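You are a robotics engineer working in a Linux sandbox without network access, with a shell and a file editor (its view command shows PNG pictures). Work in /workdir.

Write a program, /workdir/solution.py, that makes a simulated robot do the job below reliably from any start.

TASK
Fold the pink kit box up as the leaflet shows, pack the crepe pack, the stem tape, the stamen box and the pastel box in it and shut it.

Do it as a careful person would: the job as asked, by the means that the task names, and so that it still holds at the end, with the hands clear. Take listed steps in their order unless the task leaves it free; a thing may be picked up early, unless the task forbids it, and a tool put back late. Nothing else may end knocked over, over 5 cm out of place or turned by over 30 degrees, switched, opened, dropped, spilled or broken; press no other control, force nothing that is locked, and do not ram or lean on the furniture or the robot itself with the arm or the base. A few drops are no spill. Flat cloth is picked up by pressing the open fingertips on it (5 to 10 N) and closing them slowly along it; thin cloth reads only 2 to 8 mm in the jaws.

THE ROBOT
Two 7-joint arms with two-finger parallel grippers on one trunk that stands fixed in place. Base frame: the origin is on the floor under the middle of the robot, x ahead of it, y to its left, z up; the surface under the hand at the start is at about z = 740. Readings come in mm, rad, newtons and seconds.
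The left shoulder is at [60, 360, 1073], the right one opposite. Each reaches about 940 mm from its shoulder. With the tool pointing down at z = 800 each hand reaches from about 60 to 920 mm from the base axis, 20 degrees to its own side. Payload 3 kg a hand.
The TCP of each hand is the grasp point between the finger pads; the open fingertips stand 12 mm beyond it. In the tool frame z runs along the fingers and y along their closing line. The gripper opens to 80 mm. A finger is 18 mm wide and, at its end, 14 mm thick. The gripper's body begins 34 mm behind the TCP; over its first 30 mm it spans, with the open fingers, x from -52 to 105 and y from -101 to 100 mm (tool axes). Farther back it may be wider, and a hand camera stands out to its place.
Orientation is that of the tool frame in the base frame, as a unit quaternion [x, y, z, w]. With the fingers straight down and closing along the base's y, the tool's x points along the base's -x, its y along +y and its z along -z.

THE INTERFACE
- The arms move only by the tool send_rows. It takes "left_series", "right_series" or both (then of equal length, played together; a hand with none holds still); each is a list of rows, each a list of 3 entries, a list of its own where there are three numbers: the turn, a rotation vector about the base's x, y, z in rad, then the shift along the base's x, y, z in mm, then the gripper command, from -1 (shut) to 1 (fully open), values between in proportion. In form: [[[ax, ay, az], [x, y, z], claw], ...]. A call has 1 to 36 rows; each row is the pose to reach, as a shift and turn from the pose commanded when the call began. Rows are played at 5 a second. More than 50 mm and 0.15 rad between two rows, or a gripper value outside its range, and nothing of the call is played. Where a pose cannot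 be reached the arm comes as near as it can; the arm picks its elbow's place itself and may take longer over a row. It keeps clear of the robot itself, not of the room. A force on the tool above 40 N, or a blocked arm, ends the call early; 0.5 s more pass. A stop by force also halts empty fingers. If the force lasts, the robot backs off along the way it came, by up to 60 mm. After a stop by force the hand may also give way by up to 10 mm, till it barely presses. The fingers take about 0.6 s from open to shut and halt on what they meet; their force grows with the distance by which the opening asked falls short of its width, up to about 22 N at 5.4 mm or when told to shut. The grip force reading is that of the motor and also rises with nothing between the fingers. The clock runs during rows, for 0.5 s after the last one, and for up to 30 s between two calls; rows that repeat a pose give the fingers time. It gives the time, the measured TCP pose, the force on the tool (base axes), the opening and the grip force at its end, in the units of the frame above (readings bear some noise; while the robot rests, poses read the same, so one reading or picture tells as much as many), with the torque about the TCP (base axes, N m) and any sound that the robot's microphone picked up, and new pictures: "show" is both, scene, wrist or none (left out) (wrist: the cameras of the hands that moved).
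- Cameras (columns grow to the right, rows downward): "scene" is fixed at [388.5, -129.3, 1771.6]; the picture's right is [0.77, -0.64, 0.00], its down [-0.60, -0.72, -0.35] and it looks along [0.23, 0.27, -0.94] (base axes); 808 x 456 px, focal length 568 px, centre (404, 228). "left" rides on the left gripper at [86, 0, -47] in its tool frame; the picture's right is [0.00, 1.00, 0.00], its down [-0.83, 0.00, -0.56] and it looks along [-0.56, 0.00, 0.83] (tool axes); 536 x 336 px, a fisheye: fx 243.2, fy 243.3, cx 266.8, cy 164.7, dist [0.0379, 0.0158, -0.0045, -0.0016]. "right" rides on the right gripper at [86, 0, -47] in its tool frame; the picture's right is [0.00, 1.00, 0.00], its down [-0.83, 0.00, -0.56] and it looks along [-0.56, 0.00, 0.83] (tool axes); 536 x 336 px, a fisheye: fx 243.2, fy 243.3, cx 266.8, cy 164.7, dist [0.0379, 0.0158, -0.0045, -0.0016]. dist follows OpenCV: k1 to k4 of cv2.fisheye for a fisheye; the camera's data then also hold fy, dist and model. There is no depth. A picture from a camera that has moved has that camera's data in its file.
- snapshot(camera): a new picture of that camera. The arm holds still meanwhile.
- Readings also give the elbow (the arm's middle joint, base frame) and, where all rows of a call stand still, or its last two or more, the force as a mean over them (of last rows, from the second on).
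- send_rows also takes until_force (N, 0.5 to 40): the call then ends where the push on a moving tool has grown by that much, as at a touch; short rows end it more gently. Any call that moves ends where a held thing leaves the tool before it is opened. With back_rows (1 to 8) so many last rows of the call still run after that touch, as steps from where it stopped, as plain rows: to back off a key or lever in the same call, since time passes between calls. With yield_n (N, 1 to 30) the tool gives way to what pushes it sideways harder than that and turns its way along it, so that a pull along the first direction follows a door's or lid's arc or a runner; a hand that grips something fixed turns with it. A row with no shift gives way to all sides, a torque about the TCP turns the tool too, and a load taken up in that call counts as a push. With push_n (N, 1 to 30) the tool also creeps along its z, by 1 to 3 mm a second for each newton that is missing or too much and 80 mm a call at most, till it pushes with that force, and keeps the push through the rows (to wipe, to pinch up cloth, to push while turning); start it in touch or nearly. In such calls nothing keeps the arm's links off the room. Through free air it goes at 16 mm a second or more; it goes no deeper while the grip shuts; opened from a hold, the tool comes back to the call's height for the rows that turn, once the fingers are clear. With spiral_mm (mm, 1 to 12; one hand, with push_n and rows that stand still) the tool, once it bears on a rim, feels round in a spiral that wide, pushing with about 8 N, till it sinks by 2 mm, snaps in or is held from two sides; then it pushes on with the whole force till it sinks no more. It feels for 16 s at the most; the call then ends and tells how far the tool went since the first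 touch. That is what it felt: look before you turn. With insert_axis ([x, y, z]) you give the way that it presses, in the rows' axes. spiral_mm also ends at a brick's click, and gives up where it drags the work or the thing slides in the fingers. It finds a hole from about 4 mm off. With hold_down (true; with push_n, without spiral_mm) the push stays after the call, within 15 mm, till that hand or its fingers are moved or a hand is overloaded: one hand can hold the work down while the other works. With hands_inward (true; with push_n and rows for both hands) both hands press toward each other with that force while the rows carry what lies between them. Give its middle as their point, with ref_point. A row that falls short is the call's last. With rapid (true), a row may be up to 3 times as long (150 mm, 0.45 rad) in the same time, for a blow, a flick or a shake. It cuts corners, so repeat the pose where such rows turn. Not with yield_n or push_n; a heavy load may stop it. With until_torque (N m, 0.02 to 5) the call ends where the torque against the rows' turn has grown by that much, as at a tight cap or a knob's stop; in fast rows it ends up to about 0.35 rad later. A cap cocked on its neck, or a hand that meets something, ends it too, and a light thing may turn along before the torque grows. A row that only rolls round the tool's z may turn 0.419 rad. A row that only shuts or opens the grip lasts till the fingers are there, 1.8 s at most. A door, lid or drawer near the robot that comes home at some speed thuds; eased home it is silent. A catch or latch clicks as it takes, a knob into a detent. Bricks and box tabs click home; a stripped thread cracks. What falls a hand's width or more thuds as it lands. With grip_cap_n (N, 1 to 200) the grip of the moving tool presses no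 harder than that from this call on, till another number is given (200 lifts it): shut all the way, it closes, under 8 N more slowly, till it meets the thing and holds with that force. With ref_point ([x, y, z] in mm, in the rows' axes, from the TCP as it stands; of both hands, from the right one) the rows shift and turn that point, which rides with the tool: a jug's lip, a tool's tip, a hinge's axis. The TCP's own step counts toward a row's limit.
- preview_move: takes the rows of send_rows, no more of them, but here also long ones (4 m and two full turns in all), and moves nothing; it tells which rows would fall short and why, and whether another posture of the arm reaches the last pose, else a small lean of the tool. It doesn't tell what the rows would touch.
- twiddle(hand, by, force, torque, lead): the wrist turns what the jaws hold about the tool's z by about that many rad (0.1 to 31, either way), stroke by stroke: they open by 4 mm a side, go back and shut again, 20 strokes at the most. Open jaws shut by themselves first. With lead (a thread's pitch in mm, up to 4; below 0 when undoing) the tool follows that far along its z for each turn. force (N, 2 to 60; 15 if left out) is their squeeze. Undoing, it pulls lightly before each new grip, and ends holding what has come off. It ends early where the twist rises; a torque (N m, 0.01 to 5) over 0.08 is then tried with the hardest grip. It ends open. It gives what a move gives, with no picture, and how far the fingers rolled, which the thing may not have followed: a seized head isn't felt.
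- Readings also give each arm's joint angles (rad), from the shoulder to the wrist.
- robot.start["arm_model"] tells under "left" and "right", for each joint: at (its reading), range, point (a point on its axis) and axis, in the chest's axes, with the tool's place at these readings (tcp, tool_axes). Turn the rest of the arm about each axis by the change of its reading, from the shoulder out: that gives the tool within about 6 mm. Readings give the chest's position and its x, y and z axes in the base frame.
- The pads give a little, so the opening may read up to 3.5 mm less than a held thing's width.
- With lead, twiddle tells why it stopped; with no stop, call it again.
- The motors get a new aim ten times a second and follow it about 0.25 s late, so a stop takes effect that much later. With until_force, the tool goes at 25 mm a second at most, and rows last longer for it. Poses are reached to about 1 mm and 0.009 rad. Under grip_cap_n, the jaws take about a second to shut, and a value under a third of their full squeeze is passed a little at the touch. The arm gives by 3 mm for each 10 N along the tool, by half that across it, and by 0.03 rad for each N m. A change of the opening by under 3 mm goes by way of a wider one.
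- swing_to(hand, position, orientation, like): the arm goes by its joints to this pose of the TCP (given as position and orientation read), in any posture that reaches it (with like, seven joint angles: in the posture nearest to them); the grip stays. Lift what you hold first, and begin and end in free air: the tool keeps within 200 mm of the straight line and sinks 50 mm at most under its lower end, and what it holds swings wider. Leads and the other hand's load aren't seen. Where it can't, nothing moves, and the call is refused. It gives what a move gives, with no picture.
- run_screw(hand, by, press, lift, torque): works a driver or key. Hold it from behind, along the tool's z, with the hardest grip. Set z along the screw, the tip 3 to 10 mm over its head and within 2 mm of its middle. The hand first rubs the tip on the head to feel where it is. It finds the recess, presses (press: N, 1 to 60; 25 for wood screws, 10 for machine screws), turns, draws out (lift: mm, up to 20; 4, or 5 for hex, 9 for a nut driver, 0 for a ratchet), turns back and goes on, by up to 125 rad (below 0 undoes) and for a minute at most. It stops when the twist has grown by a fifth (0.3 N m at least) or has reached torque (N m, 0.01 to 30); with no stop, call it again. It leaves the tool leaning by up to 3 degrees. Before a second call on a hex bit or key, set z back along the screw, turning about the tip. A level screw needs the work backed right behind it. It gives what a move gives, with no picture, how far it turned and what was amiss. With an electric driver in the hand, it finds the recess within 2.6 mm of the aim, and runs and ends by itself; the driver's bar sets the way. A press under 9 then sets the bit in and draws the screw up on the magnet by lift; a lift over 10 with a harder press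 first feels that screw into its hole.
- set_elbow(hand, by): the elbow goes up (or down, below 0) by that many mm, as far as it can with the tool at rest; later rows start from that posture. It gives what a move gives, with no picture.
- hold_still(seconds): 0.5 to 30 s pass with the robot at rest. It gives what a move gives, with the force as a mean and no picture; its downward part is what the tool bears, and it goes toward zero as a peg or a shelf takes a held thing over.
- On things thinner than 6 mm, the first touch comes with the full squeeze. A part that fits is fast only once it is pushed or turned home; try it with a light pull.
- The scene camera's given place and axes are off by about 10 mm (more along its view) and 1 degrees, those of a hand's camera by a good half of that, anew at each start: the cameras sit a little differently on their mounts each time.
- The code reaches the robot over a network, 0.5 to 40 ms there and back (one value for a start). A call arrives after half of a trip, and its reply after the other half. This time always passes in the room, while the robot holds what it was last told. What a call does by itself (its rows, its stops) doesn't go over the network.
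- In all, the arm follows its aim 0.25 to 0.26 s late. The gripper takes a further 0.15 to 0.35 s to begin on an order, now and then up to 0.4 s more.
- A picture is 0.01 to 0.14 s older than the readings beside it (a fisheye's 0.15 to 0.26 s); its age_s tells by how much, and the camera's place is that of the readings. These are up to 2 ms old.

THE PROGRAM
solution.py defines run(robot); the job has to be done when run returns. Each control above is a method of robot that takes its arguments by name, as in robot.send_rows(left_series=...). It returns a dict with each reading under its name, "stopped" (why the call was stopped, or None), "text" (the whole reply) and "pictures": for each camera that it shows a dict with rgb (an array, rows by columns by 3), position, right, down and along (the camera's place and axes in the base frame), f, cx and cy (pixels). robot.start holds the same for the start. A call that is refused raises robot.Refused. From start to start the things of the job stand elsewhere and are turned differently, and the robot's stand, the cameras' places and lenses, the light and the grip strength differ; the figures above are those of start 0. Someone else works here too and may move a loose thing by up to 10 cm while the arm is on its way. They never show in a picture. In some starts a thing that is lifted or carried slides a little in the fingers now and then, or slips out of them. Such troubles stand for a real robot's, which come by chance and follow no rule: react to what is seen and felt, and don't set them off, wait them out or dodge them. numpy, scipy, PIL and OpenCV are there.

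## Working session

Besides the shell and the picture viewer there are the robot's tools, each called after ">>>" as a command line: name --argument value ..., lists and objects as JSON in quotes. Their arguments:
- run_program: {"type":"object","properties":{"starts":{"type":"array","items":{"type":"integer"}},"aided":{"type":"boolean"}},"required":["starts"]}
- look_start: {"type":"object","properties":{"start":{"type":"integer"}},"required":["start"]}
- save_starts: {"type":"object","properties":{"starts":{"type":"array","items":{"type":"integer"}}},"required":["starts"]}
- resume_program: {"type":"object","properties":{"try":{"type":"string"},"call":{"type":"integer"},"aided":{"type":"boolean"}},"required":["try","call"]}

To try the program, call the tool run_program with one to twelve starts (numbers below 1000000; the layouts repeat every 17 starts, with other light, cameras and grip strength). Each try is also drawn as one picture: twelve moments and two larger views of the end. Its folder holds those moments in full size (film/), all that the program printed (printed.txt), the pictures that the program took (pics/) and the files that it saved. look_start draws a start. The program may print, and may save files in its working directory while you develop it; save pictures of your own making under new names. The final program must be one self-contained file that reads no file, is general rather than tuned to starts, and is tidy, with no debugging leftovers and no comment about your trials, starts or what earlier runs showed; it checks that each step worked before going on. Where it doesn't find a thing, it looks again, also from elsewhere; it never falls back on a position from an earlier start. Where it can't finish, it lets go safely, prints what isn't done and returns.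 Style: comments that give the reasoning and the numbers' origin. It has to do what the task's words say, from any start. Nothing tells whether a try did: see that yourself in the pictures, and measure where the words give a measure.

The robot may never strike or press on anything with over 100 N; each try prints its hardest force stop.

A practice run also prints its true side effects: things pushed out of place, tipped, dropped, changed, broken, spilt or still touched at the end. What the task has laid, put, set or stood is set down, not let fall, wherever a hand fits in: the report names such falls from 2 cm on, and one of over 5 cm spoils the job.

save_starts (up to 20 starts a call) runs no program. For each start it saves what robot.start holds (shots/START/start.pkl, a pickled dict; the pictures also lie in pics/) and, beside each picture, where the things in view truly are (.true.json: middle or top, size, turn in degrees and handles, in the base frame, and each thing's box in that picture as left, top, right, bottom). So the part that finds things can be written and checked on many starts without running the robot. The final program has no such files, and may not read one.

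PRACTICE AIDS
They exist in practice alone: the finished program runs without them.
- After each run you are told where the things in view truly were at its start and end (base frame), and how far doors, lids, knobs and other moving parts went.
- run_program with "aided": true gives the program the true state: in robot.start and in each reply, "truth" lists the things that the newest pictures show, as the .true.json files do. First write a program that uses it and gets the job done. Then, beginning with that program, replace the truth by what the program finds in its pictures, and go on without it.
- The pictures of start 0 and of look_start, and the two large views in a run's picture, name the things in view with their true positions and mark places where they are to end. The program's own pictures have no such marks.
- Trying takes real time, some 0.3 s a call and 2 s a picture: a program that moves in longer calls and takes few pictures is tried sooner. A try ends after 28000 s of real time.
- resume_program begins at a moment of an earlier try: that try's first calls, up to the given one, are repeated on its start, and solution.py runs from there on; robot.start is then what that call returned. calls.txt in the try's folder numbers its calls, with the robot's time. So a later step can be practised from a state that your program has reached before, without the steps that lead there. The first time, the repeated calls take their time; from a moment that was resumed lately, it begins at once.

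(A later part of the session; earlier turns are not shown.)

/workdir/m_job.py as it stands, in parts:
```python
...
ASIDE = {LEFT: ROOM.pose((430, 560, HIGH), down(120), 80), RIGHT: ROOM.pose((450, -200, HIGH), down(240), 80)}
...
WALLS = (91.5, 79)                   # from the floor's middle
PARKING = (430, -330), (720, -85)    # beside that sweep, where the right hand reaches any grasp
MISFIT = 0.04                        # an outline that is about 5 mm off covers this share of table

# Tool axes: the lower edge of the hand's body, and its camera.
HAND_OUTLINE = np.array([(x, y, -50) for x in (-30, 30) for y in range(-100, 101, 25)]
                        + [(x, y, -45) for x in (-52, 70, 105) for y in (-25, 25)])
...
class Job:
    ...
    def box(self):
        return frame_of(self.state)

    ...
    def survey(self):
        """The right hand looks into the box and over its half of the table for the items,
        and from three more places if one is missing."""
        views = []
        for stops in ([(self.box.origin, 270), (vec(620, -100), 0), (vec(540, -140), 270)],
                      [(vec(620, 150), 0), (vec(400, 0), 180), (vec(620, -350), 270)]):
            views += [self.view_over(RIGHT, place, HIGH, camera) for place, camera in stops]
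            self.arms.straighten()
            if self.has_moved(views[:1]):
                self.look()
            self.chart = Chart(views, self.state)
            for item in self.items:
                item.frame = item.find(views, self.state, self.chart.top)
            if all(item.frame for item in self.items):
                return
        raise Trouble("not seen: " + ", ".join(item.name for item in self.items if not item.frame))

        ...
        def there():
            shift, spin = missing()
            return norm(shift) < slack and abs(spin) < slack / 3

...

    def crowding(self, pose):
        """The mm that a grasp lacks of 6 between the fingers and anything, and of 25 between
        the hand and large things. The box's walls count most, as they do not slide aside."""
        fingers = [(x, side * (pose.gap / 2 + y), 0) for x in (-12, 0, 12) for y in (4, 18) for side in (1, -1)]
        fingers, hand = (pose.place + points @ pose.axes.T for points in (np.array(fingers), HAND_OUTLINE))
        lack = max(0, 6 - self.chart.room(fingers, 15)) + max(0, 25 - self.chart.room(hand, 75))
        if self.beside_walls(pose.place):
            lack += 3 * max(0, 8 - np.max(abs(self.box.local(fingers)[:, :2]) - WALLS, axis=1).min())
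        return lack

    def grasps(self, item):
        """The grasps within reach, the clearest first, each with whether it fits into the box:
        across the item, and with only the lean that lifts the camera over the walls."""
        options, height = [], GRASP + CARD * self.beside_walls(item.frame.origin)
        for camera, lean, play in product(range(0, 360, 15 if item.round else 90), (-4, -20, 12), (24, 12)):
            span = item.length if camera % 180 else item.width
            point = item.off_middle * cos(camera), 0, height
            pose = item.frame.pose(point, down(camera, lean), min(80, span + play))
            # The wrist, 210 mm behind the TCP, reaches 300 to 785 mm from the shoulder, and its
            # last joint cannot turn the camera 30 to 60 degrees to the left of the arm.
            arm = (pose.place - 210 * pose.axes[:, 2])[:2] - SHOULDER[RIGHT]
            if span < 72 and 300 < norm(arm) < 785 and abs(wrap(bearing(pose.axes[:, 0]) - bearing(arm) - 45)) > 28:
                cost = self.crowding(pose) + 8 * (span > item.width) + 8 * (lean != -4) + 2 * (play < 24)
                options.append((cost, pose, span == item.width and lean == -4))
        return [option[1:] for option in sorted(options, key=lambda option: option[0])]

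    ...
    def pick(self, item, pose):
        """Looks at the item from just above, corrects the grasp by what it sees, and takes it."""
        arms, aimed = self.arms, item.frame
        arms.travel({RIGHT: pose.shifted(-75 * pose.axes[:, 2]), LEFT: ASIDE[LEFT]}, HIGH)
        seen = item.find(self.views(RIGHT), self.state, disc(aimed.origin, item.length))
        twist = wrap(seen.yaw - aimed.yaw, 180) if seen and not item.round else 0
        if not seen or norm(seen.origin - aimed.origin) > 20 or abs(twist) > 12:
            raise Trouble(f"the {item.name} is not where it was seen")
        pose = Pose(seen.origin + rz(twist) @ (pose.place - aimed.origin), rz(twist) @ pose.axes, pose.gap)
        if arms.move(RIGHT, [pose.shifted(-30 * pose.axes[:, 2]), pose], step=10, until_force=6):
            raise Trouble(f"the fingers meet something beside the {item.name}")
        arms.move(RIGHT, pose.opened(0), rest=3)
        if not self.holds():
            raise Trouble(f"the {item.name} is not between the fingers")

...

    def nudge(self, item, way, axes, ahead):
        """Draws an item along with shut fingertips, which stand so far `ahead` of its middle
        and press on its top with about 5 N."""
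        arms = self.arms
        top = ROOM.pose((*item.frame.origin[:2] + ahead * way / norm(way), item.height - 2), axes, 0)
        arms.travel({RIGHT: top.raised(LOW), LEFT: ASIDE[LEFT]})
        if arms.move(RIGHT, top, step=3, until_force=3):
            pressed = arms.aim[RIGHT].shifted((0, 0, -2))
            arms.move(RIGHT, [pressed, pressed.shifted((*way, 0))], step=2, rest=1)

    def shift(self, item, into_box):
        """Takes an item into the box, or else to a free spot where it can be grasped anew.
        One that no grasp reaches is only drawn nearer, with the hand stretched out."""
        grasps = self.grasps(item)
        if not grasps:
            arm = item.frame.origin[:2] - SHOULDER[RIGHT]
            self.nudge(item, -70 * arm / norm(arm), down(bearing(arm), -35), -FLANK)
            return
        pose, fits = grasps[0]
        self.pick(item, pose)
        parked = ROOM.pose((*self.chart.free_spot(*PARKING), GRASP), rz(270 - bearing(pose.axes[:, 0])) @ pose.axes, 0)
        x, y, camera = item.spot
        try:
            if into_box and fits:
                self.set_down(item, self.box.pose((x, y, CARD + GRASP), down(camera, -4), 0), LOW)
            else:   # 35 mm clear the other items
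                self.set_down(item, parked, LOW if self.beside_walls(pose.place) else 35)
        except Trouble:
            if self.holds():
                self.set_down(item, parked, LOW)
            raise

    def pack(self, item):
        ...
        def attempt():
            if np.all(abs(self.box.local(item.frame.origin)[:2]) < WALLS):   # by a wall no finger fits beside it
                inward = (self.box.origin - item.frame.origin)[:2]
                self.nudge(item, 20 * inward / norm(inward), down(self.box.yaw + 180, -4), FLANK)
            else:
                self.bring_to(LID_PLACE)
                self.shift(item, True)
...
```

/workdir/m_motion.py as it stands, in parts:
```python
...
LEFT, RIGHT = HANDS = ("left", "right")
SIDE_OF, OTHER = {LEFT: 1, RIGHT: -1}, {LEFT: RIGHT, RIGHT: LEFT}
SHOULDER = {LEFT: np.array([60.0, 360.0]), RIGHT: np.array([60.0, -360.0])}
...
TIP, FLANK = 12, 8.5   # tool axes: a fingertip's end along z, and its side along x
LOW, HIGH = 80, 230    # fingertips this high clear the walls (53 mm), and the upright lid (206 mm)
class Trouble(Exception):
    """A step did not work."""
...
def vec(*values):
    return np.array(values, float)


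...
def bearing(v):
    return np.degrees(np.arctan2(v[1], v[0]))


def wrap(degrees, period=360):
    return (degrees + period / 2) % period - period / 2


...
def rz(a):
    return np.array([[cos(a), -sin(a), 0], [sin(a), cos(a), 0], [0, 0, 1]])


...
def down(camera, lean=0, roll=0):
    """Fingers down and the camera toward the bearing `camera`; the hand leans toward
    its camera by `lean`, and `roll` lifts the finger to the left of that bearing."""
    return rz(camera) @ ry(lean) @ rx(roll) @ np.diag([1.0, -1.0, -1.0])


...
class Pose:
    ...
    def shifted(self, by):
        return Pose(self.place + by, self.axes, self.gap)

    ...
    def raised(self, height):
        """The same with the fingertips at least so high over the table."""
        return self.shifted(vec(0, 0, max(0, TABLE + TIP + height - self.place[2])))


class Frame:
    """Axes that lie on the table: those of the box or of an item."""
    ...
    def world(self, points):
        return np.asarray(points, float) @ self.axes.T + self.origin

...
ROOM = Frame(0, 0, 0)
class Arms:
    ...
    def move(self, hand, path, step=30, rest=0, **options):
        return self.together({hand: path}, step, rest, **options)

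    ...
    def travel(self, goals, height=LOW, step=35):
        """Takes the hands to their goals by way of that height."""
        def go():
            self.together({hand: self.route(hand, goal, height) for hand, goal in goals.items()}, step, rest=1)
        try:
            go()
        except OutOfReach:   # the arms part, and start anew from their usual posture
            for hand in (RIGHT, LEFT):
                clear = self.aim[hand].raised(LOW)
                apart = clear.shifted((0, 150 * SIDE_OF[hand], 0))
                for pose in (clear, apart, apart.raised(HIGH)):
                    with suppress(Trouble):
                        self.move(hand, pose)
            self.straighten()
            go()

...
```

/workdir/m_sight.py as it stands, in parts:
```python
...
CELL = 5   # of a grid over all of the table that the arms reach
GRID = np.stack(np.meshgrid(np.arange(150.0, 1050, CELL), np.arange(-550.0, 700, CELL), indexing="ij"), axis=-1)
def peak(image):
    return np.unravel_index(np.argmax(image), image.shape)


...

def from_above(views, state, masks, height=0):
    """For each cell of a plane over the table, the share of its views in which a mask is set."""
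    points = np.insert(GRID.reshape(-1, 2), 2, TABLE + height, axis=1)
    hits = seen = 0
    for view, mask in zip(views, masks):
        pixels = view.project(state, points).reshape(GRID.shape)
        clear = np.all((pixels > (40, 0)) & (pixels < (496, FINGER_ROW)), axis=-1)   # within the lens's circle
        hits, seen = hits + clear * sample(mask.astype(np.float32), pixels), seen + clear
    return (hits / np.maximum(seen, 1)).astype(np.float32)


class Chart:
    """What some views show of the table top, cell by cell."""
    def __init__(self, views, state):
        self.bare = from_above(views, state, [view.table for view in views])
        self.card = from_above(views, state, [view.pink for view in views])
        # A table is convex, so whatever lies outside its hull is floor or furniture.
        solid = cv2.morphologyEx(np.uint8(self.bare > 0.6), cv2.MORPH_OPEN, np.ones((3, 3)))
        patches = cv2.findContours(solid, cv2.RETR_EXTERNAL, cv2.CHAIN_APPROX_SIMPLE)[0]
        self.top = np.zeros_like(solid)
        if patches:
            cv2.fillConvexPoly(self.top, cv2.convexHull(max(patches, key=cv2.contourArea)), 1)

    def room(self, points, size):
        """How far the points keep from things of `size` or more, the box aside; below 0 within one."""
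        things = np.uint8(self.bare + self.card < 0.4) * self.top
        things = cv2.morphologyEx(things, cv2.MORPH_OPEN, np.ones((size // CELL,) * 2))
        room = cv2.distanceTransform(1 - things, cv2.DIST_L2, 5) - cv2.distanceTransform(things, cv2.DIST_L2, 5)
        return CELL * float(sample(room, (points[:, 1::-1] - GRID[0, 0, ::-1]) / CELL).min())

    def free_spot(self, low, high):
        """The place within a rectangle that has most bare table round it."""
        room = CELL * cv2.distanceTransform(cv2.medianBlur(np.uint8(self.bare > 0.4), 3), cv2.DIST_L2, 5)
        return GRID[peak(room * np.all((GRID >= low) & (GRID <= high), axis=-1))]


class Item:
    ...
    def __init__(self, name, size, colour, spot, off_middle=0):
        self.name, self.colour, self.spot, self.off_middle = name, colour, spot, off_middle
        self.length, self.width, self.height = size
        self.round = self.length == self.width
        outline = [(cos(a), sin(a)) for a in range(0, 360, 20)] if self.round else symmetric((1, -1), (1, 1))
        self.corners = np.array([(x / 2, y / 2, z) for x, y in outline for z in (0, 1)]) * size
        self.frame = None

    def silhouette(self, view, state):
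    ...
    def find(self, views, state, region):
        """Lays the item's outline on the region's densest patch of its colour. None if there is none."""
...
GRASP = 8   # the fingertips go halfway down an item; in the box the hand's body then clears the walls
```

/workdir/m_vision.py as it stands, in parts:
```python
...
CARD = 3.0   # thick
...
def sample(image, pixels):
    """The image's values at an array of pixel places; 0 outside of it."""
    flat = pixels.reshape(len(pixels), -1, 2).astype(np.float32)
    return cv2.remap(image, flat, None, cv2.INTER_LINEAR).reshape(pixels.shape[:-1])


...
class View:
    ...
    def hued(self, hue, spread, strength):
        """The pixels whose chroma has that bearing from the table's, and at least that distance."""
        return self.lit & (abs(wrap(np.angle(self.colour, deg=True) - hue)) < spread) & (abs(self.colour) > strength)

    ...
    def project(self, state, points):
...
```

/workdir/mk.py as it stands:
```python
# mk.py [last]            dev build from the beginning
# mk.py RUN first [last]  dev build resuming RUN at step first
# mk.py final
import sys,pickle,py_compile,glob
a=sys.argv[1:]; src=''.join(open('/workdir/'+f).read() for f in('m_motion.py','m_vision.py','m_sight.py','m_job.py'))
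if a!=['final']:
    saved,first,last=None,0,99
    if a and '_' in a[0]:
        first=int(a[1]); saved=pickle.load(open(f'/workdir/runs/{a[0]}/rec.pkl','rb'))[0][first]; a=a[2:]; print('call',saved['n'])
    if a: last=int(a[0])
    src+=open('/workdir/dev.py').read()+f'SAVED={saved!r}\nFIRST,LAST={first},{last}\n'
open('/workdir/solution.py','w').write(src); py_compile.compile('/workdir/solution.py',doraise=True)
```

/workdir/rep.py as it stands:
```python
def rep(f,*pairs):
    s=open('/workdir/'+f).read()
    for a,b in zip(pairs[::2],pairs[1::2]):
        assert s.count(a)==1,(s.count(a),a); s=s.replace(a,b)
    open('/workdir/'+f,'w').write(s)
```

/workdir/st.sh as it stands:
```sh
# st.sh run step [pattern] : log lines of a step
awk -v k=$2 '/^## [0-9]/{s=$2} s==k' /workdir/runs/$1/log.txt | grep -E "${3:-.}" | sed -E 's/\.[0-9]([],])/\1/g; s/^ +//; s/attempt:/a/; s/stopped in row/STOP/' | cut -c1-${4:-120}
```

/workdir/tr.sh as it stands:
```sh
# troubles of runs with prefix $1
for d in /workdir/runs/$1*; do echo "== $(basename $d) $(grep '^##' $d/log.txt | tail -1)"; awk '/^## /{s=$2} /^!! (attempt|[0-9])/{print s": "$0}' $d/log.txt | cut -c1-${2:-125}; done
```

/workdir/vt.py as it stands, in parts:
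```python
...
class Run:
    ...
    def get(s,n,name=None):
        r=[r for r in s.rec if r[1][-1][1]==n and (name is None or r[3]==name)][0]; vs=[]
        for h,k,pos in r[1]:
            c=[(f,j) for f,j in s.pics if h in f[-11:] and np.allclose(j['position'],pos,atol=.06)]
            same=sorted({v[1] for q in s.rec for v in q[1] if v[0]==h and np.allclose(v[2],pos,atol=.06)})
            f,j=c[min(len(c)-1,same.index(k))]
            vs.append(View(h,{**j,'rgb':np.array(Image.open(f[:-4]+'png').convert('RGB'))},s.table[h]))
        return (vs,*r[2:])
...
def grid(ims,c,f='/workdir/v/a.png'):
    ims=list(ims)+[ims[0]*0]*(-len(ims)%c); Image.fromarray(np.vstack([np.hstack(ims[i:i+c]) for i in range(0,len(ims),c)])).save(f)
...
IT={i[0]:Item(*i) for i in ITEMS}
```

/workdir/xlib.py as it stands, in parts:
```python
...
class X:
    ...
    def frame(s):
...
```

View /workdir/m.png

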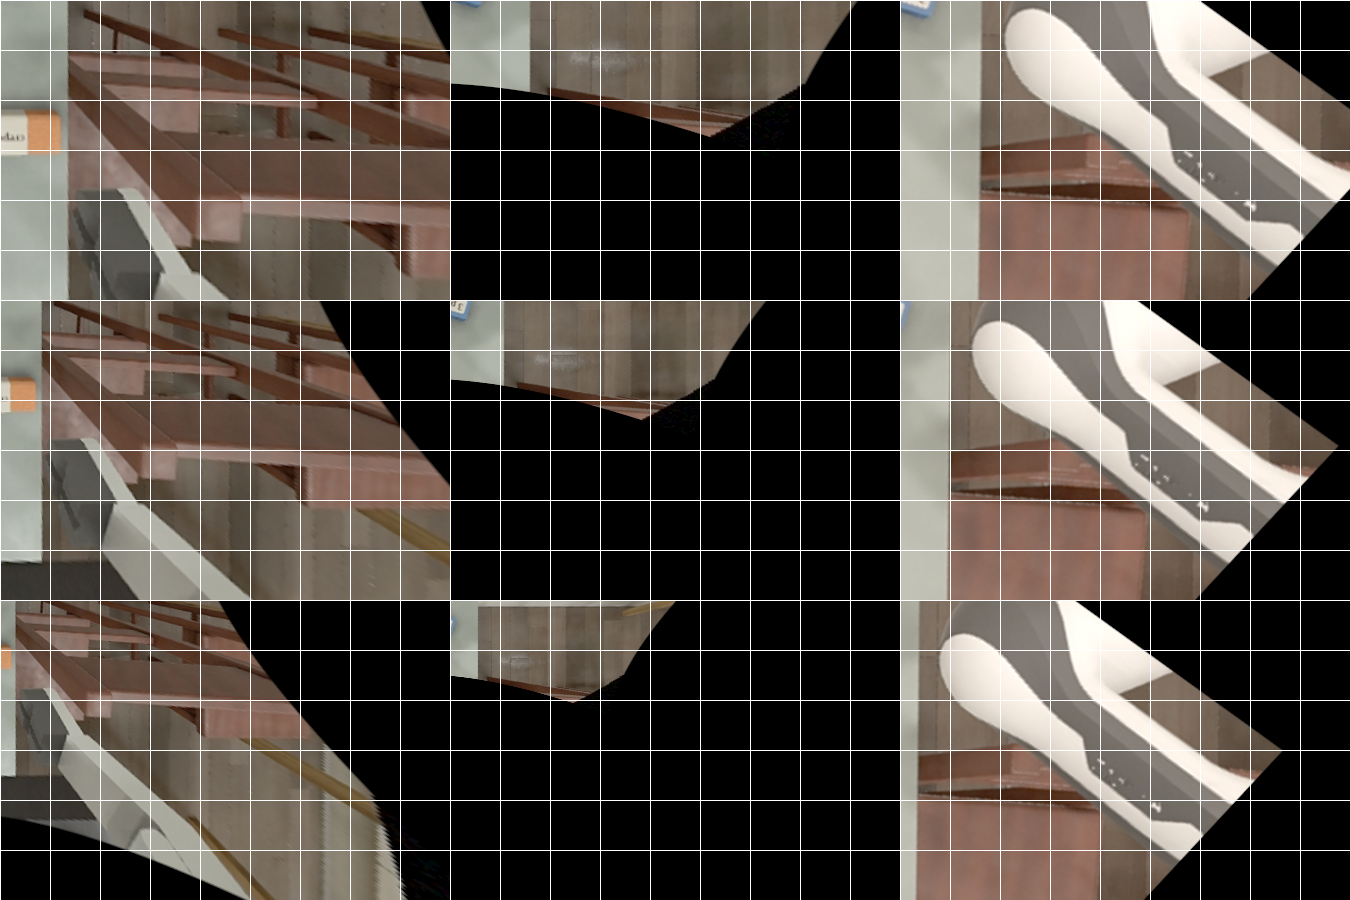

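```bash
cd /workdir; for f in job motion sight; do cp m_$f.py m_${f}_v5.py; done
python - <<'E'
from rep import rep
rep('m_sight.py','''def from_above(''','''def clearance(mask):
    """For each cell its distance from a mask, up to a metre; below 0 within the mask."""
    outside, inside = (cv2.distanceTransform(np.uint8(part), cv2.DIST_L2, 5) for part in (mask == 0, mask > 0))
    return CELL * np.clip(outside - inside, -200, 200)


def least(image, points):
    return sample(image, (points[:, 1::-1] - GRID[0, 0, ::-1]) / CELL).min()


def from_above(''',
'''            cv2.fillConvexPoly(self.top, cv2.convexHull(max(patches, key=cv2.contourArea)), 1)
''','''            cv2.fillConvexPoly(self.top, cv2.convexHull(max(patches, key=cv2.contourArea)), 1)
        self.from_edge = clearance(1 - self.top)
''',
'''        things = cv2.morphologyEx(things, cv2.MORPH_OPEN, np.ones((size // CELL,) * 2))
        room = cv2.distanceTransform(1 - things, cv2.DIST_L2, 5) - cv2.distanceTransform(things, cv2.DIST_L2, 5)
        return CELL * float(sample(room, (points[:, 1::-1] - GRID[0, 0, ::-1]) / CELL).min())
''','''        return least(clearance(cv2.morphologyEx(things, cv2.MORPH_OPEN, np.ones((size // CELL,) * 2))), points)
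''',
'''        """The place within a rectangle that has most bare table round it."""
        room = CELL * cv2.distanceTransform(cv2.medianBlur(np.uint8(self.bare > 0.4), 3), cv2.DIST_L2, 5)
        return GRID[peak(room * np.all((GRID >= low) & (GRID <= high), axis=-1))]
''','''        """The place within a rectangle that has most bare table round it. The table's edge
        counts as 50 mm nearer, as the hand stands out that much farther than an item."""
        room = np.minimum(clearance(cv2.medianBlur(np.uint8(self.bare <= 0.4), 3)), self.from_edge - 50)
        return GRID[peak(np.where(np.all((GRID >= low) & (GRID <= high), axis=-1), room, -np.inf))]
''',
'''        self.frame = None
''','''        self.frame, self.hemmed_in = None, False
''')
rep('m_motion.py','''            for hand in (RIGHT, LEFT):
                clear = self.aim[hand].raised(LOW)
                apart = clear.shifted((0, 150 * SIDE_OF[hand], 0))
''','''            close = norm(self.aim[LEFT].place - self.aim[RIGHT].place) < 400   # two hands' widths
            for hand in (RIGHT, LEFT):
                clear = self.aim[hand].raised(LOW)
                apart = clear.shifted((0, 150 * close * SIDE_OF[hand], 0))
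''')
s=open('m_job.py').read()
a,b=s.index('    def nudge('),s.index('        x, y, camera = item.spot')
s=s[:a]+'''    def nudge(self, top, way):
        """Draws an item along with shut fingertips, which press on its top with about 5 N."""
        arms = self.arms
        arms.travel({RIGHT: top.raised(LOW), LEFT: ASIDE[LEFT]}, HIGH)
        if arms.move(RIGHT, top.shifted((0, 0, -5)), step=3, until_force=3):
            pressed = arms.aim[RIGHT].shifted((0, 0, -2))
            arms.move(RIGHT, [pressed, pressed.shifted((*way, 0))], step=2, rest=1)

    def draw_out(self, item, spot):
        """Nudges an item up to 70 mm toward a spot, with the fingertips' lower edge on its middle."""
        tops = [item.frame.pose((0, 0, item.height), down(camera, lean), 0, (-FLANK, 0, TIP))
                for lean, camera in product((-4, -20, -35), range(0, 360, 15))]
        top = min(filter(self.usable, tops), key=self.crowding, default=None)
        if not top:
            raise Trouble(f"the {item.name} is out of reach")
        way = spot - item.frame.origin[:2]
        self.nudge(top, way * 70 / max(70, norm(way)))

    def shift(self, item, into_box):
        """Takes an item into the box, or else to a free spot where it can be grasped anew.
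        One that no grasp gets at is only drawn toward that spot."""
        grasps, spot = self.grasps(item), self.chart.free_spot(*(LATE_PARKING if into_box else PARKING))
        if item.hemmed_in or not grasps:
            item.hemmed_in = False
            self.draw_out(item, spot)
            return
        pose, fits = grasps[0]
        self.pick(item, pose)
        parked = ROOM.pose((*spot, GRASP), rz(270 - bearing(pose.axes[:, 0])) @ pose.axes, 0)
'''+s[b:]
open('m_job.py','w').write(s)
rep('m_job.py','''PARKING = (430, -330), (720, -85)    # beside that sweep, where the right hand reaches any grasp
MISFIT = 0.04                        # an outline that is about 5 mm off covers this share of table
''','''MISFIT = 0.04                        # an outline that is about 5 mm off covers this share of table
# Corners of where the right hand reaches any grasp: beside that sweep, and later beside the folded box.
PARKING, LATE_PARKING = ((430, -330), (720, -85)), ((430, -330), (680, -35))
''',
'''    def crowding(self, pose):
''','''    def usable(self, pose):
        """The right wrist, 210 mm behind the TCP, reaches 300 to 785 mm from the shoulder, and its
        last joint cannot turn the camera 30 to 60 degrees to the left of the arm. The hand must
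        hardly stand out over the table's edge, as a chair's back or a wall may rise there."""
        arm = (pose.place - 210 * pose.axes[:, 2])[:2] - SHOULDER[RIGHT]
        return (300 < norm(arm) < 785 and abs(wrap(bearing(pose.axes[:, 0]) - bearing(arm) - 45)) > 28
                and least(self.chart.from_edge, pose.place + HAND_OUTLINE @ pose.axes.T) > -25)

    def crowding(self, pose):
''',
'''            # The wrist, 210 mm behind the TCP, reaches 300 to 785 mm from the shoulder, and its
            # last joint cannot turn the camera 30 to 60 degrees to the left of the arm.
            arm = (pose.place - 210 * pose.axes[:, 2])[:2] - SHOULDER[RIGHT]
            if span < 72 and 300 < norm(arm) < 785 and abs(wrap(bearing(pose.axes[:, 0]) - bearing(arm) - 45)) > 28:
''','''            if span < 72 and self.usable(pose):
''',
'''"""The grasps within reach, the''','''"""The usable grasps, the''',
'''            raise Trouble(f"the fingers meet something beside the {item.name}")
''','''            item.hemmed_in = True
            raise Trouble(f"the hand meets something beside the {item.name}")
''',
'''                inward = (self.box.origin - item.frame.origin)[:2]
                self.nudge(item, 20 * inward / norm(inward), down(self.box.yaw + 180, -4), FLANK)
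''','''                inward = rz(bearing(self.box.origin - item.frame.origin))[:2, 0]
                top = *item.frame.origin[:2] + FLANK * inward, CARD + item.height
                self.nudge(ROOM.pose(top, down(self.box.yaw + 180, -4), 0), 20 * inward)
''')
E
python mk.py final; python lint.py; cat ti.py | head -30; ls runs/*/rec.pkl | tr '\n' ' ' | sed 's/runs.//g; s/.rec.pkl//g'
```

```text
unused globals {'run'}
unused attrs set()
unknown attrs set()
from vt import *
import glob
errs={}
for d in sorted(glob.glob('runs/'+sys.argv[1]+'*')):
    r=Run(d[5:])
    for rec in r.rec:
        if rec[0]=='find':
            vs,st,name,f,T=r.get(rec[1][-1][1],rec[3]); t=T[name]; ch=Chart(vs,st)
            g=IT[name].find(vs,st,ch.top if len(vs)>1 else disc(np.array(t['centre']),IT[name].length))
            e=(np.linalg.norm(g.origin[:2]-t['centre'][:2]),0 if IT[name].round else abs(wrap(g.yaw-t['yaw'],180))) if g else (99,99)
            errs.setdefault((name,len(vs),t['centre'][2]>749.5),[]).append(e)
for k,v in sorted(errs.items()): print(k,len(v),np.round(np.max(v,0),1))
039_start2 040_start2 041_start0 041_start1 041_start10 041_start6 042_start0 042_start1 042_start10 042_start11 043_start0 043_start3 043_start4 043_start5 043_start7 043_start8 044_start4 045_start4 046_start12 046_start13 046_start14 046_start15 046_start16 046_start9 047_start17 047_start20 047_start27 048_start17 048_start20 048_start27 049_start17 051_start27 052_start105 052_start27 053_start27 
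```

```bash
cd /workdir; cat vt.py | head -30; cat > tg.py <<'E'
from vt import *
import glob
from PIL import Image
R={}
for d in sorted(glob.glob('runs/04[01236]*')): R[int(d.split('start')[1])%17]=d
R[2]='runs/039_start2'
tiles=[]
for L,d in sorted(R.items()):
    r=Run(d[5:]); rec=next(x for x in r.rec if x[0]=='find' and len(x[1])>1)
    vs,st,name,f,T=r.get(rec[1][-1][1],rec[3]); j=Job.__new__(Job); j.state=st; j.chart=ch=Chart(vs,st)
    im=cv2.resize(np.uint8(np.dstack([ch.card*200+ch.bare*50,ch.bare*160,ch.top*120])),None,fx=2,fy=2); px=lambda p:tuple(np.int32((np.array(p)[1::-1]-GRID[0,0,::-1])/CELL*2).tolist())
    out=[]
    for it in IT.values():
        it.frame=it.find(vs,st,ch.top); g=j.grasps(it)
        out.append('%s e%.0f %s'%(it.name[:3],least(ch.from_edge,it.frame.origin[None]),('n%d %s c%.0f'%(len(g),'fit' if g[0][1] else 'REG',j.crowding(g[0][0])) if g else 'NONE')))
    for P in(PARKING,LATE_PARKING):
        s=ch.free_spot(*P); out.append('%s e%.0f'%(s.astype(int).tolist(),least(ch.from_edge,s[None]))); cv2.circle(im,px(s),20,(255,255,255 if P is PARKING else 0),1)
    print(L,*out,sep=' | '); tiles.append(im[::-1,::-1][:,200:])
tiles+=[0*tiles[0]]*(18-len(tiles))
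Image.fromarray(np.vstack([np.hstack(tiles[i:i+6]) for i in(0,6,12)])).resize((1350,810)).save('m.png')
E
python tg.py
```

```text
import pickle,time,sys,glob,json
from PIL import Image
exec(''.join(open('/workdir/'+f).read() for f in('m_motion.py','m_vision.py','m_sight.py','m_job.py')))
class Run:
    def __init__(s,name):
        s.d='/workdir/runs/'+name; s.marks,s.rec,s.table=pickle.load(open(s.d+'/rec.pkl','rb'))
        s.pics=[(f,json.load(open(f))) for f in sorted(glob.glob(s.d+'/pics/*t.json'))]
    def get(s,n,name=None):
        r=[r for r in s.rec if r[1][-1][1]==n and (name is None or r[3]==name)][0]; vs=[]
        for h,k,pos in r[1]:
            c=[(f,j) for f,j in s.pics if h in f[-11:] and np.allclose(j['position'],pos,atol=.06)]
            same=sorted({v[1] for q in s.rec for v in q[1] if v[0]==h and np.allclose(v[2],pos,atol=.06)})
            f,j=c[min(len(c)-1,same.index(k))]
            vs.append(View(h,{**j,'rgb':np.array(Image.open(f[:-4]+'png').convert('RGB'))},s.table[h]))
        return (vs,*r[2:])
def overlay(v,s,sc=1):
    im=cv2.resize(v.picture['rgb'],None,fx=sc,fy=sc,interpolation=cv2.INTER_CUBIC); pl=folded(s)
    for o in np.split(v.pixels(s,pl,v.faces(s,pl)),ENDS): cv2.polylines(im,[np.round(((o+.5)*sc-.5)*8).astype(np.int32)],True,(255,255,0),1,cv2.LINE_AA,3)
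    for p in v.edges(s,3)[1]: cv2.circle(im,tuple(np.round(((p+.5)*sc-.5)).astype(int).tolist()),1,(0,0,255),-1)
    return im
def item_overlay(v,s,it,place,sc=3,r=60):
    st={**s,**dict(zip(PLACE,place))}; px=v.project(st,frame_of(st).world(it.corners)); c=px.mean(0).astype(int)
    im=v.picture['rgb'].copy(); m=v.hued(*it.colour); im[m&(np.indices(m.shape).sum(0)%2==0)]=(255,0,255)
    im=cv2.resize(im,None,fx=sc,fy=sc,interpolation=cv2.INTER_NEAREST)
    cv2.polylines(im,[np.round(((cv2.convexHull(px.astype(np.float32))+.5)*sc-.5)*8).astype(np.int32)],True,(255,255,0),1,cv2.LINE_AA,3)
    return cv2.getRectSubPix(im,(2*r*sc,2*r*sc),(float(c[0]*sc),float(c[1]*sc)))
def grid(ims,c,f='/workdir/v/a.png'):
    ims=list(ims)+[ims[0]*0]*(-len(ims)%c); Image.fromarray(np.vstack([np.hstack(ims[i:i+c]) for i in range(0,len(ims),c)])).save(f)
def show(s,keys): return ' '.join('%.2f'%s[k] for k in keys)
IT={i[0]:Item(*i) for i in ITEMS}
0 | cre e253 n6 fit c0 | ste e250 n124 fit c0 | sta e162 n24 fit c0 | pas e116 n2 REG c12 | [430, -195] e150 | [430, -195] e150
1 | cre e210 n12 fit c0 | ste e132 n122 fit c0 | sta e190 n2 REG c26 | pas e166 n24 fit c0 | [430, -85] e155 | [430, -85] e155
2 | cre e208 n6 fit c0 | ste e210 n114 fit c0 | sta e318 n24 fit c0 | pas e271 n16 fit c0 | [630, -235] e155 | [430, -35] e185
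3 | cre e213 n12 fit c0 | ste e173 n122 fit c0 | sta e147 n6 REG c0 | pas e259 n18 fit c0 | [605, -205] e140 | [430, -35] e185
4 | cre e166 n12 fit c5 | ste e192 n122 fit c0 | sta e122 n24 fit c0 | pas e248 n24 fit c0 | [430, -85] e210 | [430, -45] e240
5 | cre e178 n12 fit c0 | ste e206 n50 fit c0 | sta e278 n18 fit c0 | pas e233 n18 fit c0 | [430, -200] e140 | [430, -200] e140
6 | cre e210 n4 REG c0 | ste e236 n124 fit c0 | sta e253 n18 fit c0 | pas e92 n14 REG c0 | [430, -85] e155 | [430, -60] e180
7 | cre e275 n12 fit c0 | ste e205 n30 REG c0 | sta e175 n24 fit c0 | pas e196 n18 fit c0 | [430, -165] e130 | [430, -165] e130
8 | cre e240 n12 fit c0 | ste e131 n14 REG c0 | sta e222 n24 fit c0 | pas e240 n16 fit c0 | [430, -200] e145 | [430, -200] e145
9 | cre e294 n6 fit c0 | ste e242 n124 fit c0 | sta e137 n22 fit c34 | pas e147 n18 fit c9 | [720, -240] e193 | [680, -210] e230
10 | cre e211 n6 fit c0 | ste e277 n124 fit c0 | sta e204 n18 fit c0 | pas e140 n6 REG c9 | [585, -125] e265 | [585, -125] e265
11 | cre e279 n12 fit c0 | ste e169 n8 REG c0 | sta e186 n12 fit c0 | pas e121 n24 fit c0 | [450, -90] e205 | [450, -90] e205
12 | cre e249 n12 fit c0 | ste e92 n114 fit c0 | sta e140 n18 fit c0 | pas e256 n24 fit c0 | [430, -145] e150 | [430, -145] e150
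13 | cre e262 n12 fit c0 | ste e229 n118 fit c0 | sta e174 n22 fit c0 | pas e75 n4 REG c0 | [640, -155] e140 | [430, -35] e235
14 | cre e280 n12 fit c0 | ste e198 n100 fit c0 | sta e173 n24 fit c0 | pas e93 n14 fit c0 | [640, -180] e260 | [640, -180] e260
15 | cre e235 n12 fit c0 | ste e221 n26 REG c0 | sta e80 n10 REG c0 | pas e166 n24 fit c0 | [430, -85] e185 | [430, -75] e185
16 | cre e269 n12 fit c0 | ste e137 n122 fit c0 | sta e230 n18 fit c0 | pas e75 n4 fit c0 | [670, -320] e125 | [670, -320] e125
```

View /workdir/m.png

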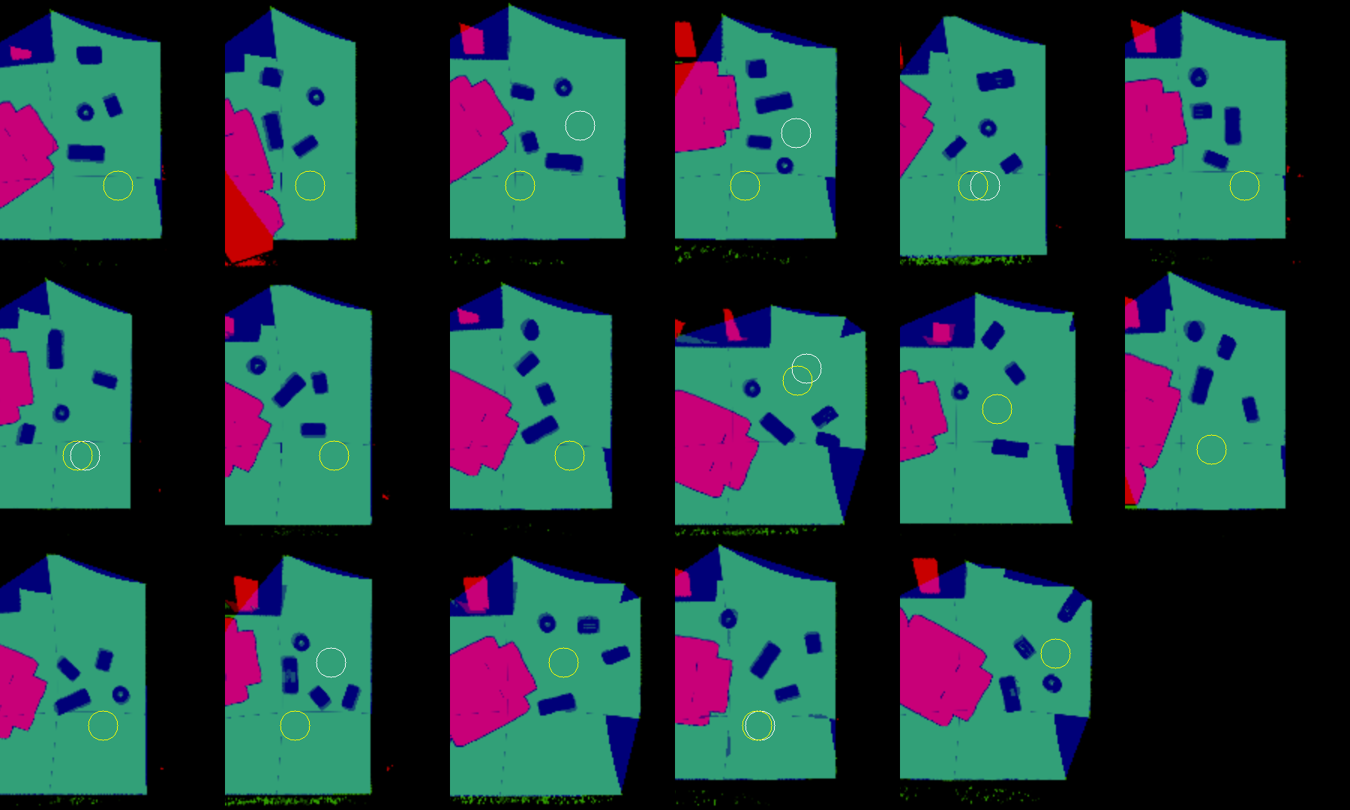

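```bash
cd /workdir; python - <<'E'
from rep import rep
rep('m_job.py','(vec(540, -140), 270)','(vec(540, -170), 270)')
E
python mk.py
```

```text
(no output)
```

>>> run_program --starts '[108,103]' --aided true

```text
start 108: the program ran to its end; ended at 1325 s after 654 calls; force stops 0; side effects: none; picture: runs/056_start108/film.png
truly, at the start (base frame, mm): pink kit box middle [660.0, 286.0, 741.0], turned 8.0 degrees; crepe pack middle [773.0, 14.0, 748.0], turned -178.0 degrees; pink kit box inside top [660.0, 287.0, 743.0], turned 8.0 degrees; stem tape middle [570.0, -10.0, 748.0], turned 61.0 degrees; stamen box middle [502.0, 103.0, 748.0], turned -13.0 degrees; pastel box middle [677.0, -151.0, 748.0], turned 74.0 degrees; pink kit box left side middle [544.0, 269.0, 741.0], turned to 0.0 degrees (shut 90.0, open 0.0); pink kit box left back ear middle [529.0, 375.0, 741.0], turned to 0.0 degrees (shut 90.0, open 0.0); pink kit box left front ear middle [559.0, 163.0, 741.0], turned to -0.0 degrees (shut 90.0, open 0.0); pink kit box left lid wing middle [524.0, 481.0, 741.0], turned to 0.0 degrees (shut 90.0, open 0.0); pink kit box back wall middle [645.0, 392.0, 741.0], turned to -0.0 degrees (shut 90.0, open 0.0); pink kit box front wall middle [675.0, 180.0, 741.0], turned to -0.0 degrees (shut 90.0, open 0.0); pink kit box lid middle [630.0, 493.0, 741.0], turned to 0.0 degrees (shut 90.0, open 0.0); pink kit box wall top middle [679.0, 151.0, 741.0], turned to -0.0 degrees (shut 90.0, open 0.0); pink kit box inner wall middle [683.0, 123.0, 741.0], turned to -0.0 degrees (shut 90.0, open 0.0); pink kit box right side middle [776.0, 302.0, 741.0], turned to 0.0 degrees (shut 90.0, open 0.0)
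truly, at the end (base frame, mm): pink kit box inside top [470.0, 164.0, 743.0], turned 10.0 degrees; pink kit box wall top middle [485.0, 85.0, 792.0], turned to 94.9 degrees (shut 90.0, open 0.0); pink kit box front wall middle [485.0, 82.0, 767.0], turned to 89.5 degrees (shut 90.0, open 0.0); pink kit box inner wall middle [484.0, 89.0, 767.0], turned to 84.2 degrees (shut 90.0, open 0.0); pink kit box back wall middle [456.0, 242.0, 767.0], turned to 90.4 degrees (shut 90.0, open 0.0); pink kit box left side middle [380.0, 146.0, 767.0], turned to 89.8 degrees (shut 90.0, open 0.0); pink kit box lid middle [470.0, 167.0, 789.0], turned to 92.0 degrees (shut 90.0, open 0.0)
truly, parts that move: pink kit box left side turns from 90 (shut) to 0 (open) degrees: 0 at the start, 0 to 143.4 on the way, 89.8 at the end; pink kit box left back ear turns from 90 (shut) to 0 (open) degrees: 0 at the start, -20.3 to 147.7 on the way, 87.3 at the end; pink kit box left front ear turns from 90 (shut) to 0 (open) degrees: -0 at the start, -20.3 to 147.6 on the way, 89.6 at the end; pink kit box left lid wing turns from 90 (shut) to 0 (open) degrees: 0 at the start, 0 to 153.5 on the way, 91.7 at the end; pink kit box back wall turns from 90 (shut) to 0 (open) degrees: -0 at the start, -2.9 to 90.5 on the way, 90.4 at the end; pink kit box front wall turns from 90 (shut) to 0 (open) degrees: -0 at the start, -0.1 to 90.6 on the way, 89.5 at the end; pink kit box lid turns from 90 (shut) to 0 (open) degrees: 0 at the start, -0.5 to 92 on the way, 92 at the end; pink kit box wall top turns from 90 (shut) to 0 (open) degrees: -0 at the start, -0 to 150.6 on the way, 94.9 at the end

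start 103: the program ran to its end; ended at 1245 s after 612 calls; force stops 1, the hardest at 40 N; side effects: none; picture: runs/056_start103/film.png
truly, at the start (base frame, mm): pink kit box middle [512.0, 208.0, 741.0], turned 108.0 degrees; crepe pack middle [611.0, 34.0, 748.0], turned 13.0 degrees; pink kit box inside top [511.0, 207.0, 743.0], turned 108.0 degrees; stem tape middle [722.0, -107.0, 748.0], turned 178.0 degrees; stamen box middle [781.0, 42.0, 748.0], turned 78.0 degrees; pastel box middle [564.0, -74.0, 748.0], turned 124.0 degrees; pink kit box right side middle [476.0, 319.0, 741.0], turned to 0.0 degrees (shut 90.0, open 0.0); pink kit box right back ear middle [374.0, 286.0, 741.0], turned to 0.0 degrees (shut 90.0, open 0.0); pink kit box back wall middle [410.0, 175.0, 741.0], turned to -0.0 degrees (shut 90.0, open 0.0); pink kit box right front ear middle [578.0, 352.0, 741.0], turned to -0.0 degrees (shut 90.0, open 0.0); pink kit box front wall middle [614.0, 241.0, 741.0], turned to -0.0 degrees (shut 90.0, open 0.0); pink kit box wall top middle [642.0, 250.0, 741.0], turned to -0.0 degrees (shut 90.0, open 0.0); pink kit box left side middle [548.0, 96.0, 741.0], turned to -0.0 degrees (shut 90.0, open 0.0); pink kit box inner wall middle [669.0, 259.0, 741.0], turned to -0.0 degrees (shut 90.0, open 0.0); pink kit box right lid wing middle [277.0, 244.0, 741.0], turned to 0.0 degrees (shut 90.0, open 0.0); pink kit box left back ear middle [447.0, 64.0, 741.0], turned to 0.0 degrees (shut 90.0, open 0.0)
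truly, at the end (base frame, mm): pink kit box wall top middle [486.0, 90.0, 792.0], turned to 94.8 degrees (shut 90.0, open 0.0); pink kit box front wall middle [486.0, 87.0, 767.0], turned to 89.5 degrees (shut 90.0, open 0.0); pink kit box inner wall middle [485.0, 94.0, 767.0], turned to 84.3 degrees (shut 90.0, open 0.0); pink kit box lid flap middle [485.0, 97.0, 765.0], turned to 88.4 degrees (shut 90.0, open 0.0); pink kit box back wall middle [457.0, 247.0, 767.0], turned to 90.4 degrees (shut 90.0, open 0.0); pink kit box left side middle [381.0, 150.0, 767.0], turned to 89.8 degrees (shut 90.0, open 0.0); pink kit box left lid wing middle [386.0, 153.0, 770.0], turned to 92.0 degrees (shut 90.0, open 0.0); pink kit box lid middle [471.0, 172.0, 789.0], turned to 91.9 degrees (shut 90.0, open 0.0)
truly, parts that move: pink kit box right side turns from 90 (shut) to 0 (open) degrees: 0 at the start, -0.1 to 143.9 on the way, 89.8 at the end; pink kit box right back ear turns from 90 (shut) to 0 (open) degrees: 0 at the start, -21.6 to 147.3 on the way, 90 at the end; pink kit box back wall turns from 90 (shut) to 0 (open) degrees: -0 at the start, -0.4 to 90.5 on the way, 90.4 at the end; pink kit box right front ear turns from 90 (shut) to 0 (open) degrees: -0 at the start, -21.7 to 147.7 on the way, 89.6 at the end; pink kit box front wall turns from 90 (shut) to 0 (open) degrees: -0 at the start, -0 to 90.6 on the way, 89.5 at the end; pink kit box wall top turns from 90 (shut) to 0 (open) degrees: -0 at the start, -0 to 151.6 on the way, 94.8 at the end; pink kit box left side turns from 90 (shut) to 0 (open) degrees: -0 at the start, -0 to 143.8 on the way, 89.8 at the end; pink kit box inner wall turns from 90 (shut) to 0 (open) degrees: -0 at the start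, -0 to 110.6 on the way, 84.3 at the end
Looking again: the hand meets something beside the crepe pack.
Looking again: an arm has met something.
```

```bash
cd /workdir; sh tr.sh 056; grep -hE '^## 1[3-7]|set_down|nudge' runs/056*/log.txt | cut -c1-85; python mk.py 056_start108 13 14
```

```text
== 056_start103 ## DONE 608 t=1239
9: !! 303 stopped in row 5 (left hand): the held thing left the tool; the comman
13: !! attempt: 432 the hand meets something beside the crepe pack
13: !! 449 nudge:1085 R [-79.4,-208.5,17.8] F [0.0,-1.0,0.8] g0.0 471 169 742 10 0 | stopped in row 19 (right hand): the forc
13: !! attempt: 449 an arm has met something
== 056_start108 ## DONE 650 t=1318
   48 set_down:1075 R [-271.9,176.3,8.1] F [-0.1,-0.4,-0.7] g41.1 512 208 741 108 0 |
## 13 pack the crepe pack 428 t=874
   448 nudge:1083 R [-109.5,-205.0,17.9] F [1.3,-0.2,-0.3] g0.0 471 169 742 10 0 | st
!! 449 nudge:1085 R [-79.4,-208.5,17.8] F [0.0,-1.0,0.8] g0.0 471 169 742 10 0 | stop
   470 set_down:1075 R [8.5,46.1,11.0] F [-0.6,-0.1,0.8] g41.2 471 169 741 10 0 | sto
## 14 pack the stem tape 484 t=972
   491 set_down:1075 R [-53.1,-8.7,10.4] F [-0.7,-1.2,0.5] g45.8 471 169 741 10 0 | s
## 15 pack the stamen box 505 t=1011
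   512 set_down:1075 R [168.0,-239.1,8.7] F [-0.0,-0.1,-0.2] g52.3 471 169 741 10 0 |
   533 set_down:1075 R [49.0,-17.2,10.9] F [0.5,-0.2,-0.7] g34.2 471 169 741 10 0 | s
## 16 pack the pastel box 547 t=1088
   554 set_down:1075 R [-3.6,-47.4,11.8] F [1.3,-0.6,0.8] g31.1 471 169 741 10 0 | st
## 17 shut the lid 568 t=1124
   48 set_down:1075 R [-277.8,-334.5,8.6] F [-0.3,-0.3,1.1] g43.7 660 286 741 8 0 | s
   69 set_down:1075 R [-148.8,-352.6,7.8] F [1.0,-0.4,0.4] g33.3 660 286 741 8 0 | st
## 13 pack the crepe pack 484 t=978
   491 set_down:1075 R [139.4,-237.2,7.4] F [-1.0,-0.4,0.4] g41.2 471 167 742 10 0 | 
   512 set_down:1075 R [7.9,46.3,10.8] F [0.1,0.4,0.4] g41.1 471 167 741 10 0 | stopp
## 14 pack the stem tape 526 t=1052
   533 set_down:1075 R [-53.0,-8.7,11.4] F [-0.8,-0.7,0.3] g43.7 471 167 741 10 0 | s
## 15 pack the stamen box 547 t=1093
   554 set_down:1075 R [49.3,-16.6,10.4] F [-0.1,-0.5,0.5] g32.8 471 167 741 10 0 | s
## 16 pack the pastel box 568 t=1130
   575 set_down:1075 R [76.1,-220.2,7.9] F [-0.2,0.0,0.3] g69.4 471 167 741 10 0 | st
   596 set_down:1075 R [-4.2,-48.3,10.8] F [0.8,-0.8,0.4] g31.1 471 167 741 10 0 | st
## 17 shut the lid 610 t=1204
call 484
```

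```bash
cd /workdir; grep 'crepe' runs/056_start103/log.txt | cut -c1-100 | head -4; sh st.sh 056_start103 13 '' 330 | grep -v '^J\|stamen\|tape\|pastel' | cut -c1-260 | head -14; python - <<'E'
from vt import *
r=Run('056_start103'); ims=[]
for n in(431,):
    vs,st,name,f,T=r.get(n,'crepe pack'); v=vs[0]; im=v.picture['rgb'].copy(); it=IT[name]
    for pl,c in((f,(255,255,0)),((*T[name]['centre'][:2],T[name]['yaw']),(0,255,255))):
        cv2.polylines(im,[cv2.convexHull(v.project(st,Frame(*pl).world(it.corners)).astype(np.int32))],True,c,1)
    ims.append(im)
grid(ims,1,'m.png')
E
```

```text
I 41 crepe pack 3 [612.9,33.7,13.5] d [1.9,-0.3,0.5] 748.0
I 44 crepe pack 1 [612.5,34.5,12.8] d [1.5,0.5,-0.2] 748.0
I 62 crepe pack 3 [430.2,-104.2,90.0] d [-0.8,-1.2,0.0] 748.0
## 13 pack the crepe pack 428 t=874
## 13 pack the crepe pack 428 t=874
I 431 crepe pack 1 [430,-103,90] d [-0,-0,0] 748.0
432 pick:1061 R [-89,-260,17] F [0,-1,0] g66.1 471 169 742 10 0 | STOP 9 (right hand): the force on the to
!! a 432 the hand meets something beside the crepe pack
V has_moved 446 [471,169,10] d [0,0,0] mis0.004 rfe=82/90 wt=88/82
I 446 crepe pack 3 [392,-51,96] d [-4,-3,6] 748.0
448 nudge:1083 R [-109,-205,17] F [1,-0,-0] g0.0 471 169 742 10 0 | STOP 23 (right hand): the force on the t
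!! 449 nudge:1085 R [-79,-208,17] F [0,-1,0] g0.0 471 169 742 10 0 | STOP 19 (right hand): the force on the t
!! ['the tool passed its limit at 40 N (the readings are from after the stop); the commanded pose is now the measured one'] [0,0,-0,2,-0,0,-2]
!! a 449 an arm has met something
V has_moved 463 [471,169,10] d [0,-0,0] mis0.004 rfe=82/90 wt=88/82
I 463 crepe pack 3 [421,-47,96] d [-3,-1,6] 748.0
I 466 crepe pack 1 [426,-46,90] d [1,-0,0] 748.0
467 pick:1061 R [-83,-204,8] F [-0,-0,0] g66.1 471 169 742 10 0 | 
```

View /workdir/m.png

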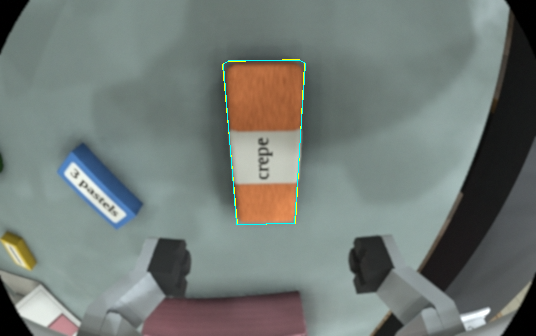

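```bash
cd /workdir; python - <<'E'
from vt import *
r=Run('056_start103'); ims=[]
vs,st,name,f,T=r.get(446,'crepe pack'); it=IT[name]
for v in vs:
    im=v.picture['rgb'].copy(); im[v.hued(*it.colour)]=(255,0,255)
    for pl,c in((f,(255,255,0)),):
        cv2.polylines(im,[cv2.convexHull(v.project(st,Frame(*pl).world(it.corners)).astype(np.int32))],True,c,1)
    ims.append(im)
grid(ims,3,'m.png')
E
python ti.py 056
```

```text
('crepe pack', 1, False) 5 [1.9 0.8]
('crepe pack', 3, False) 8 [5.5 6. ]
('crepe pack', 3, True) 2 [2.5 1. ]
('pastel box', 1, False) 3 [1.6 0.5]
('pastel box', 3, False) 16 [2.6 2.5]
('pastel box', 3, True) 2 [1.7 2. ]
('stamen box', 1, False) 4 [2.1 1. ]
('stamen box', 3, False) 13 [3. 6.]
('stamen box', 3, True) 2 [2.2 4. ]
('stem tape', 1, False) 3 [1.8 0. ]
('stem tape', 3, False) 10 [2.7 0. ]
('stem tape', 3, True) 2 [1.9 0. ]Traceback (most recent call last):
  File "<stdin>", line 3, in <module>
  File "/workdir/vt.py", line 9, in get
    r=[r for r in s.rec if r[1][-1][1]==n and (name is None or r[3]==name)][0]; vs=[]
      ~~~~~~~~~~~~~~~~~~~~~~~~~~~~~~~~~~~~~~~~~~~~~~~~~~~~~~~~~~~~~~~~~~~~~^^^
IndexError: list index out of range
```

View /workdir/m.png

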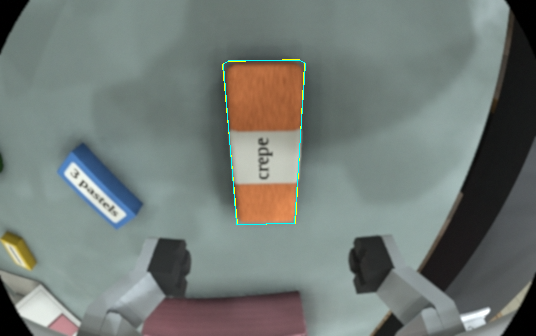

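```bash
cd /workdir; python - <<'E'
from vt import *
r=Run('056_start103'); ims=[]
vs,st,name,f,T=r.get(444,'crepe pack'); it=IT[name]
for v in vs:
    im=v.picture['rgb'].copy(); im[v.hued(*it.colour)]=(255,0,255)
    cv2.polylines(im,[cv2.convexHull(v.project(st,Frame(*f).world(it.corners)).astype(np.int32))],True,(255,255,0),1)
    ims.append(im)
grid(ims,3,'m.png')
E
```

```text
(no output)
```

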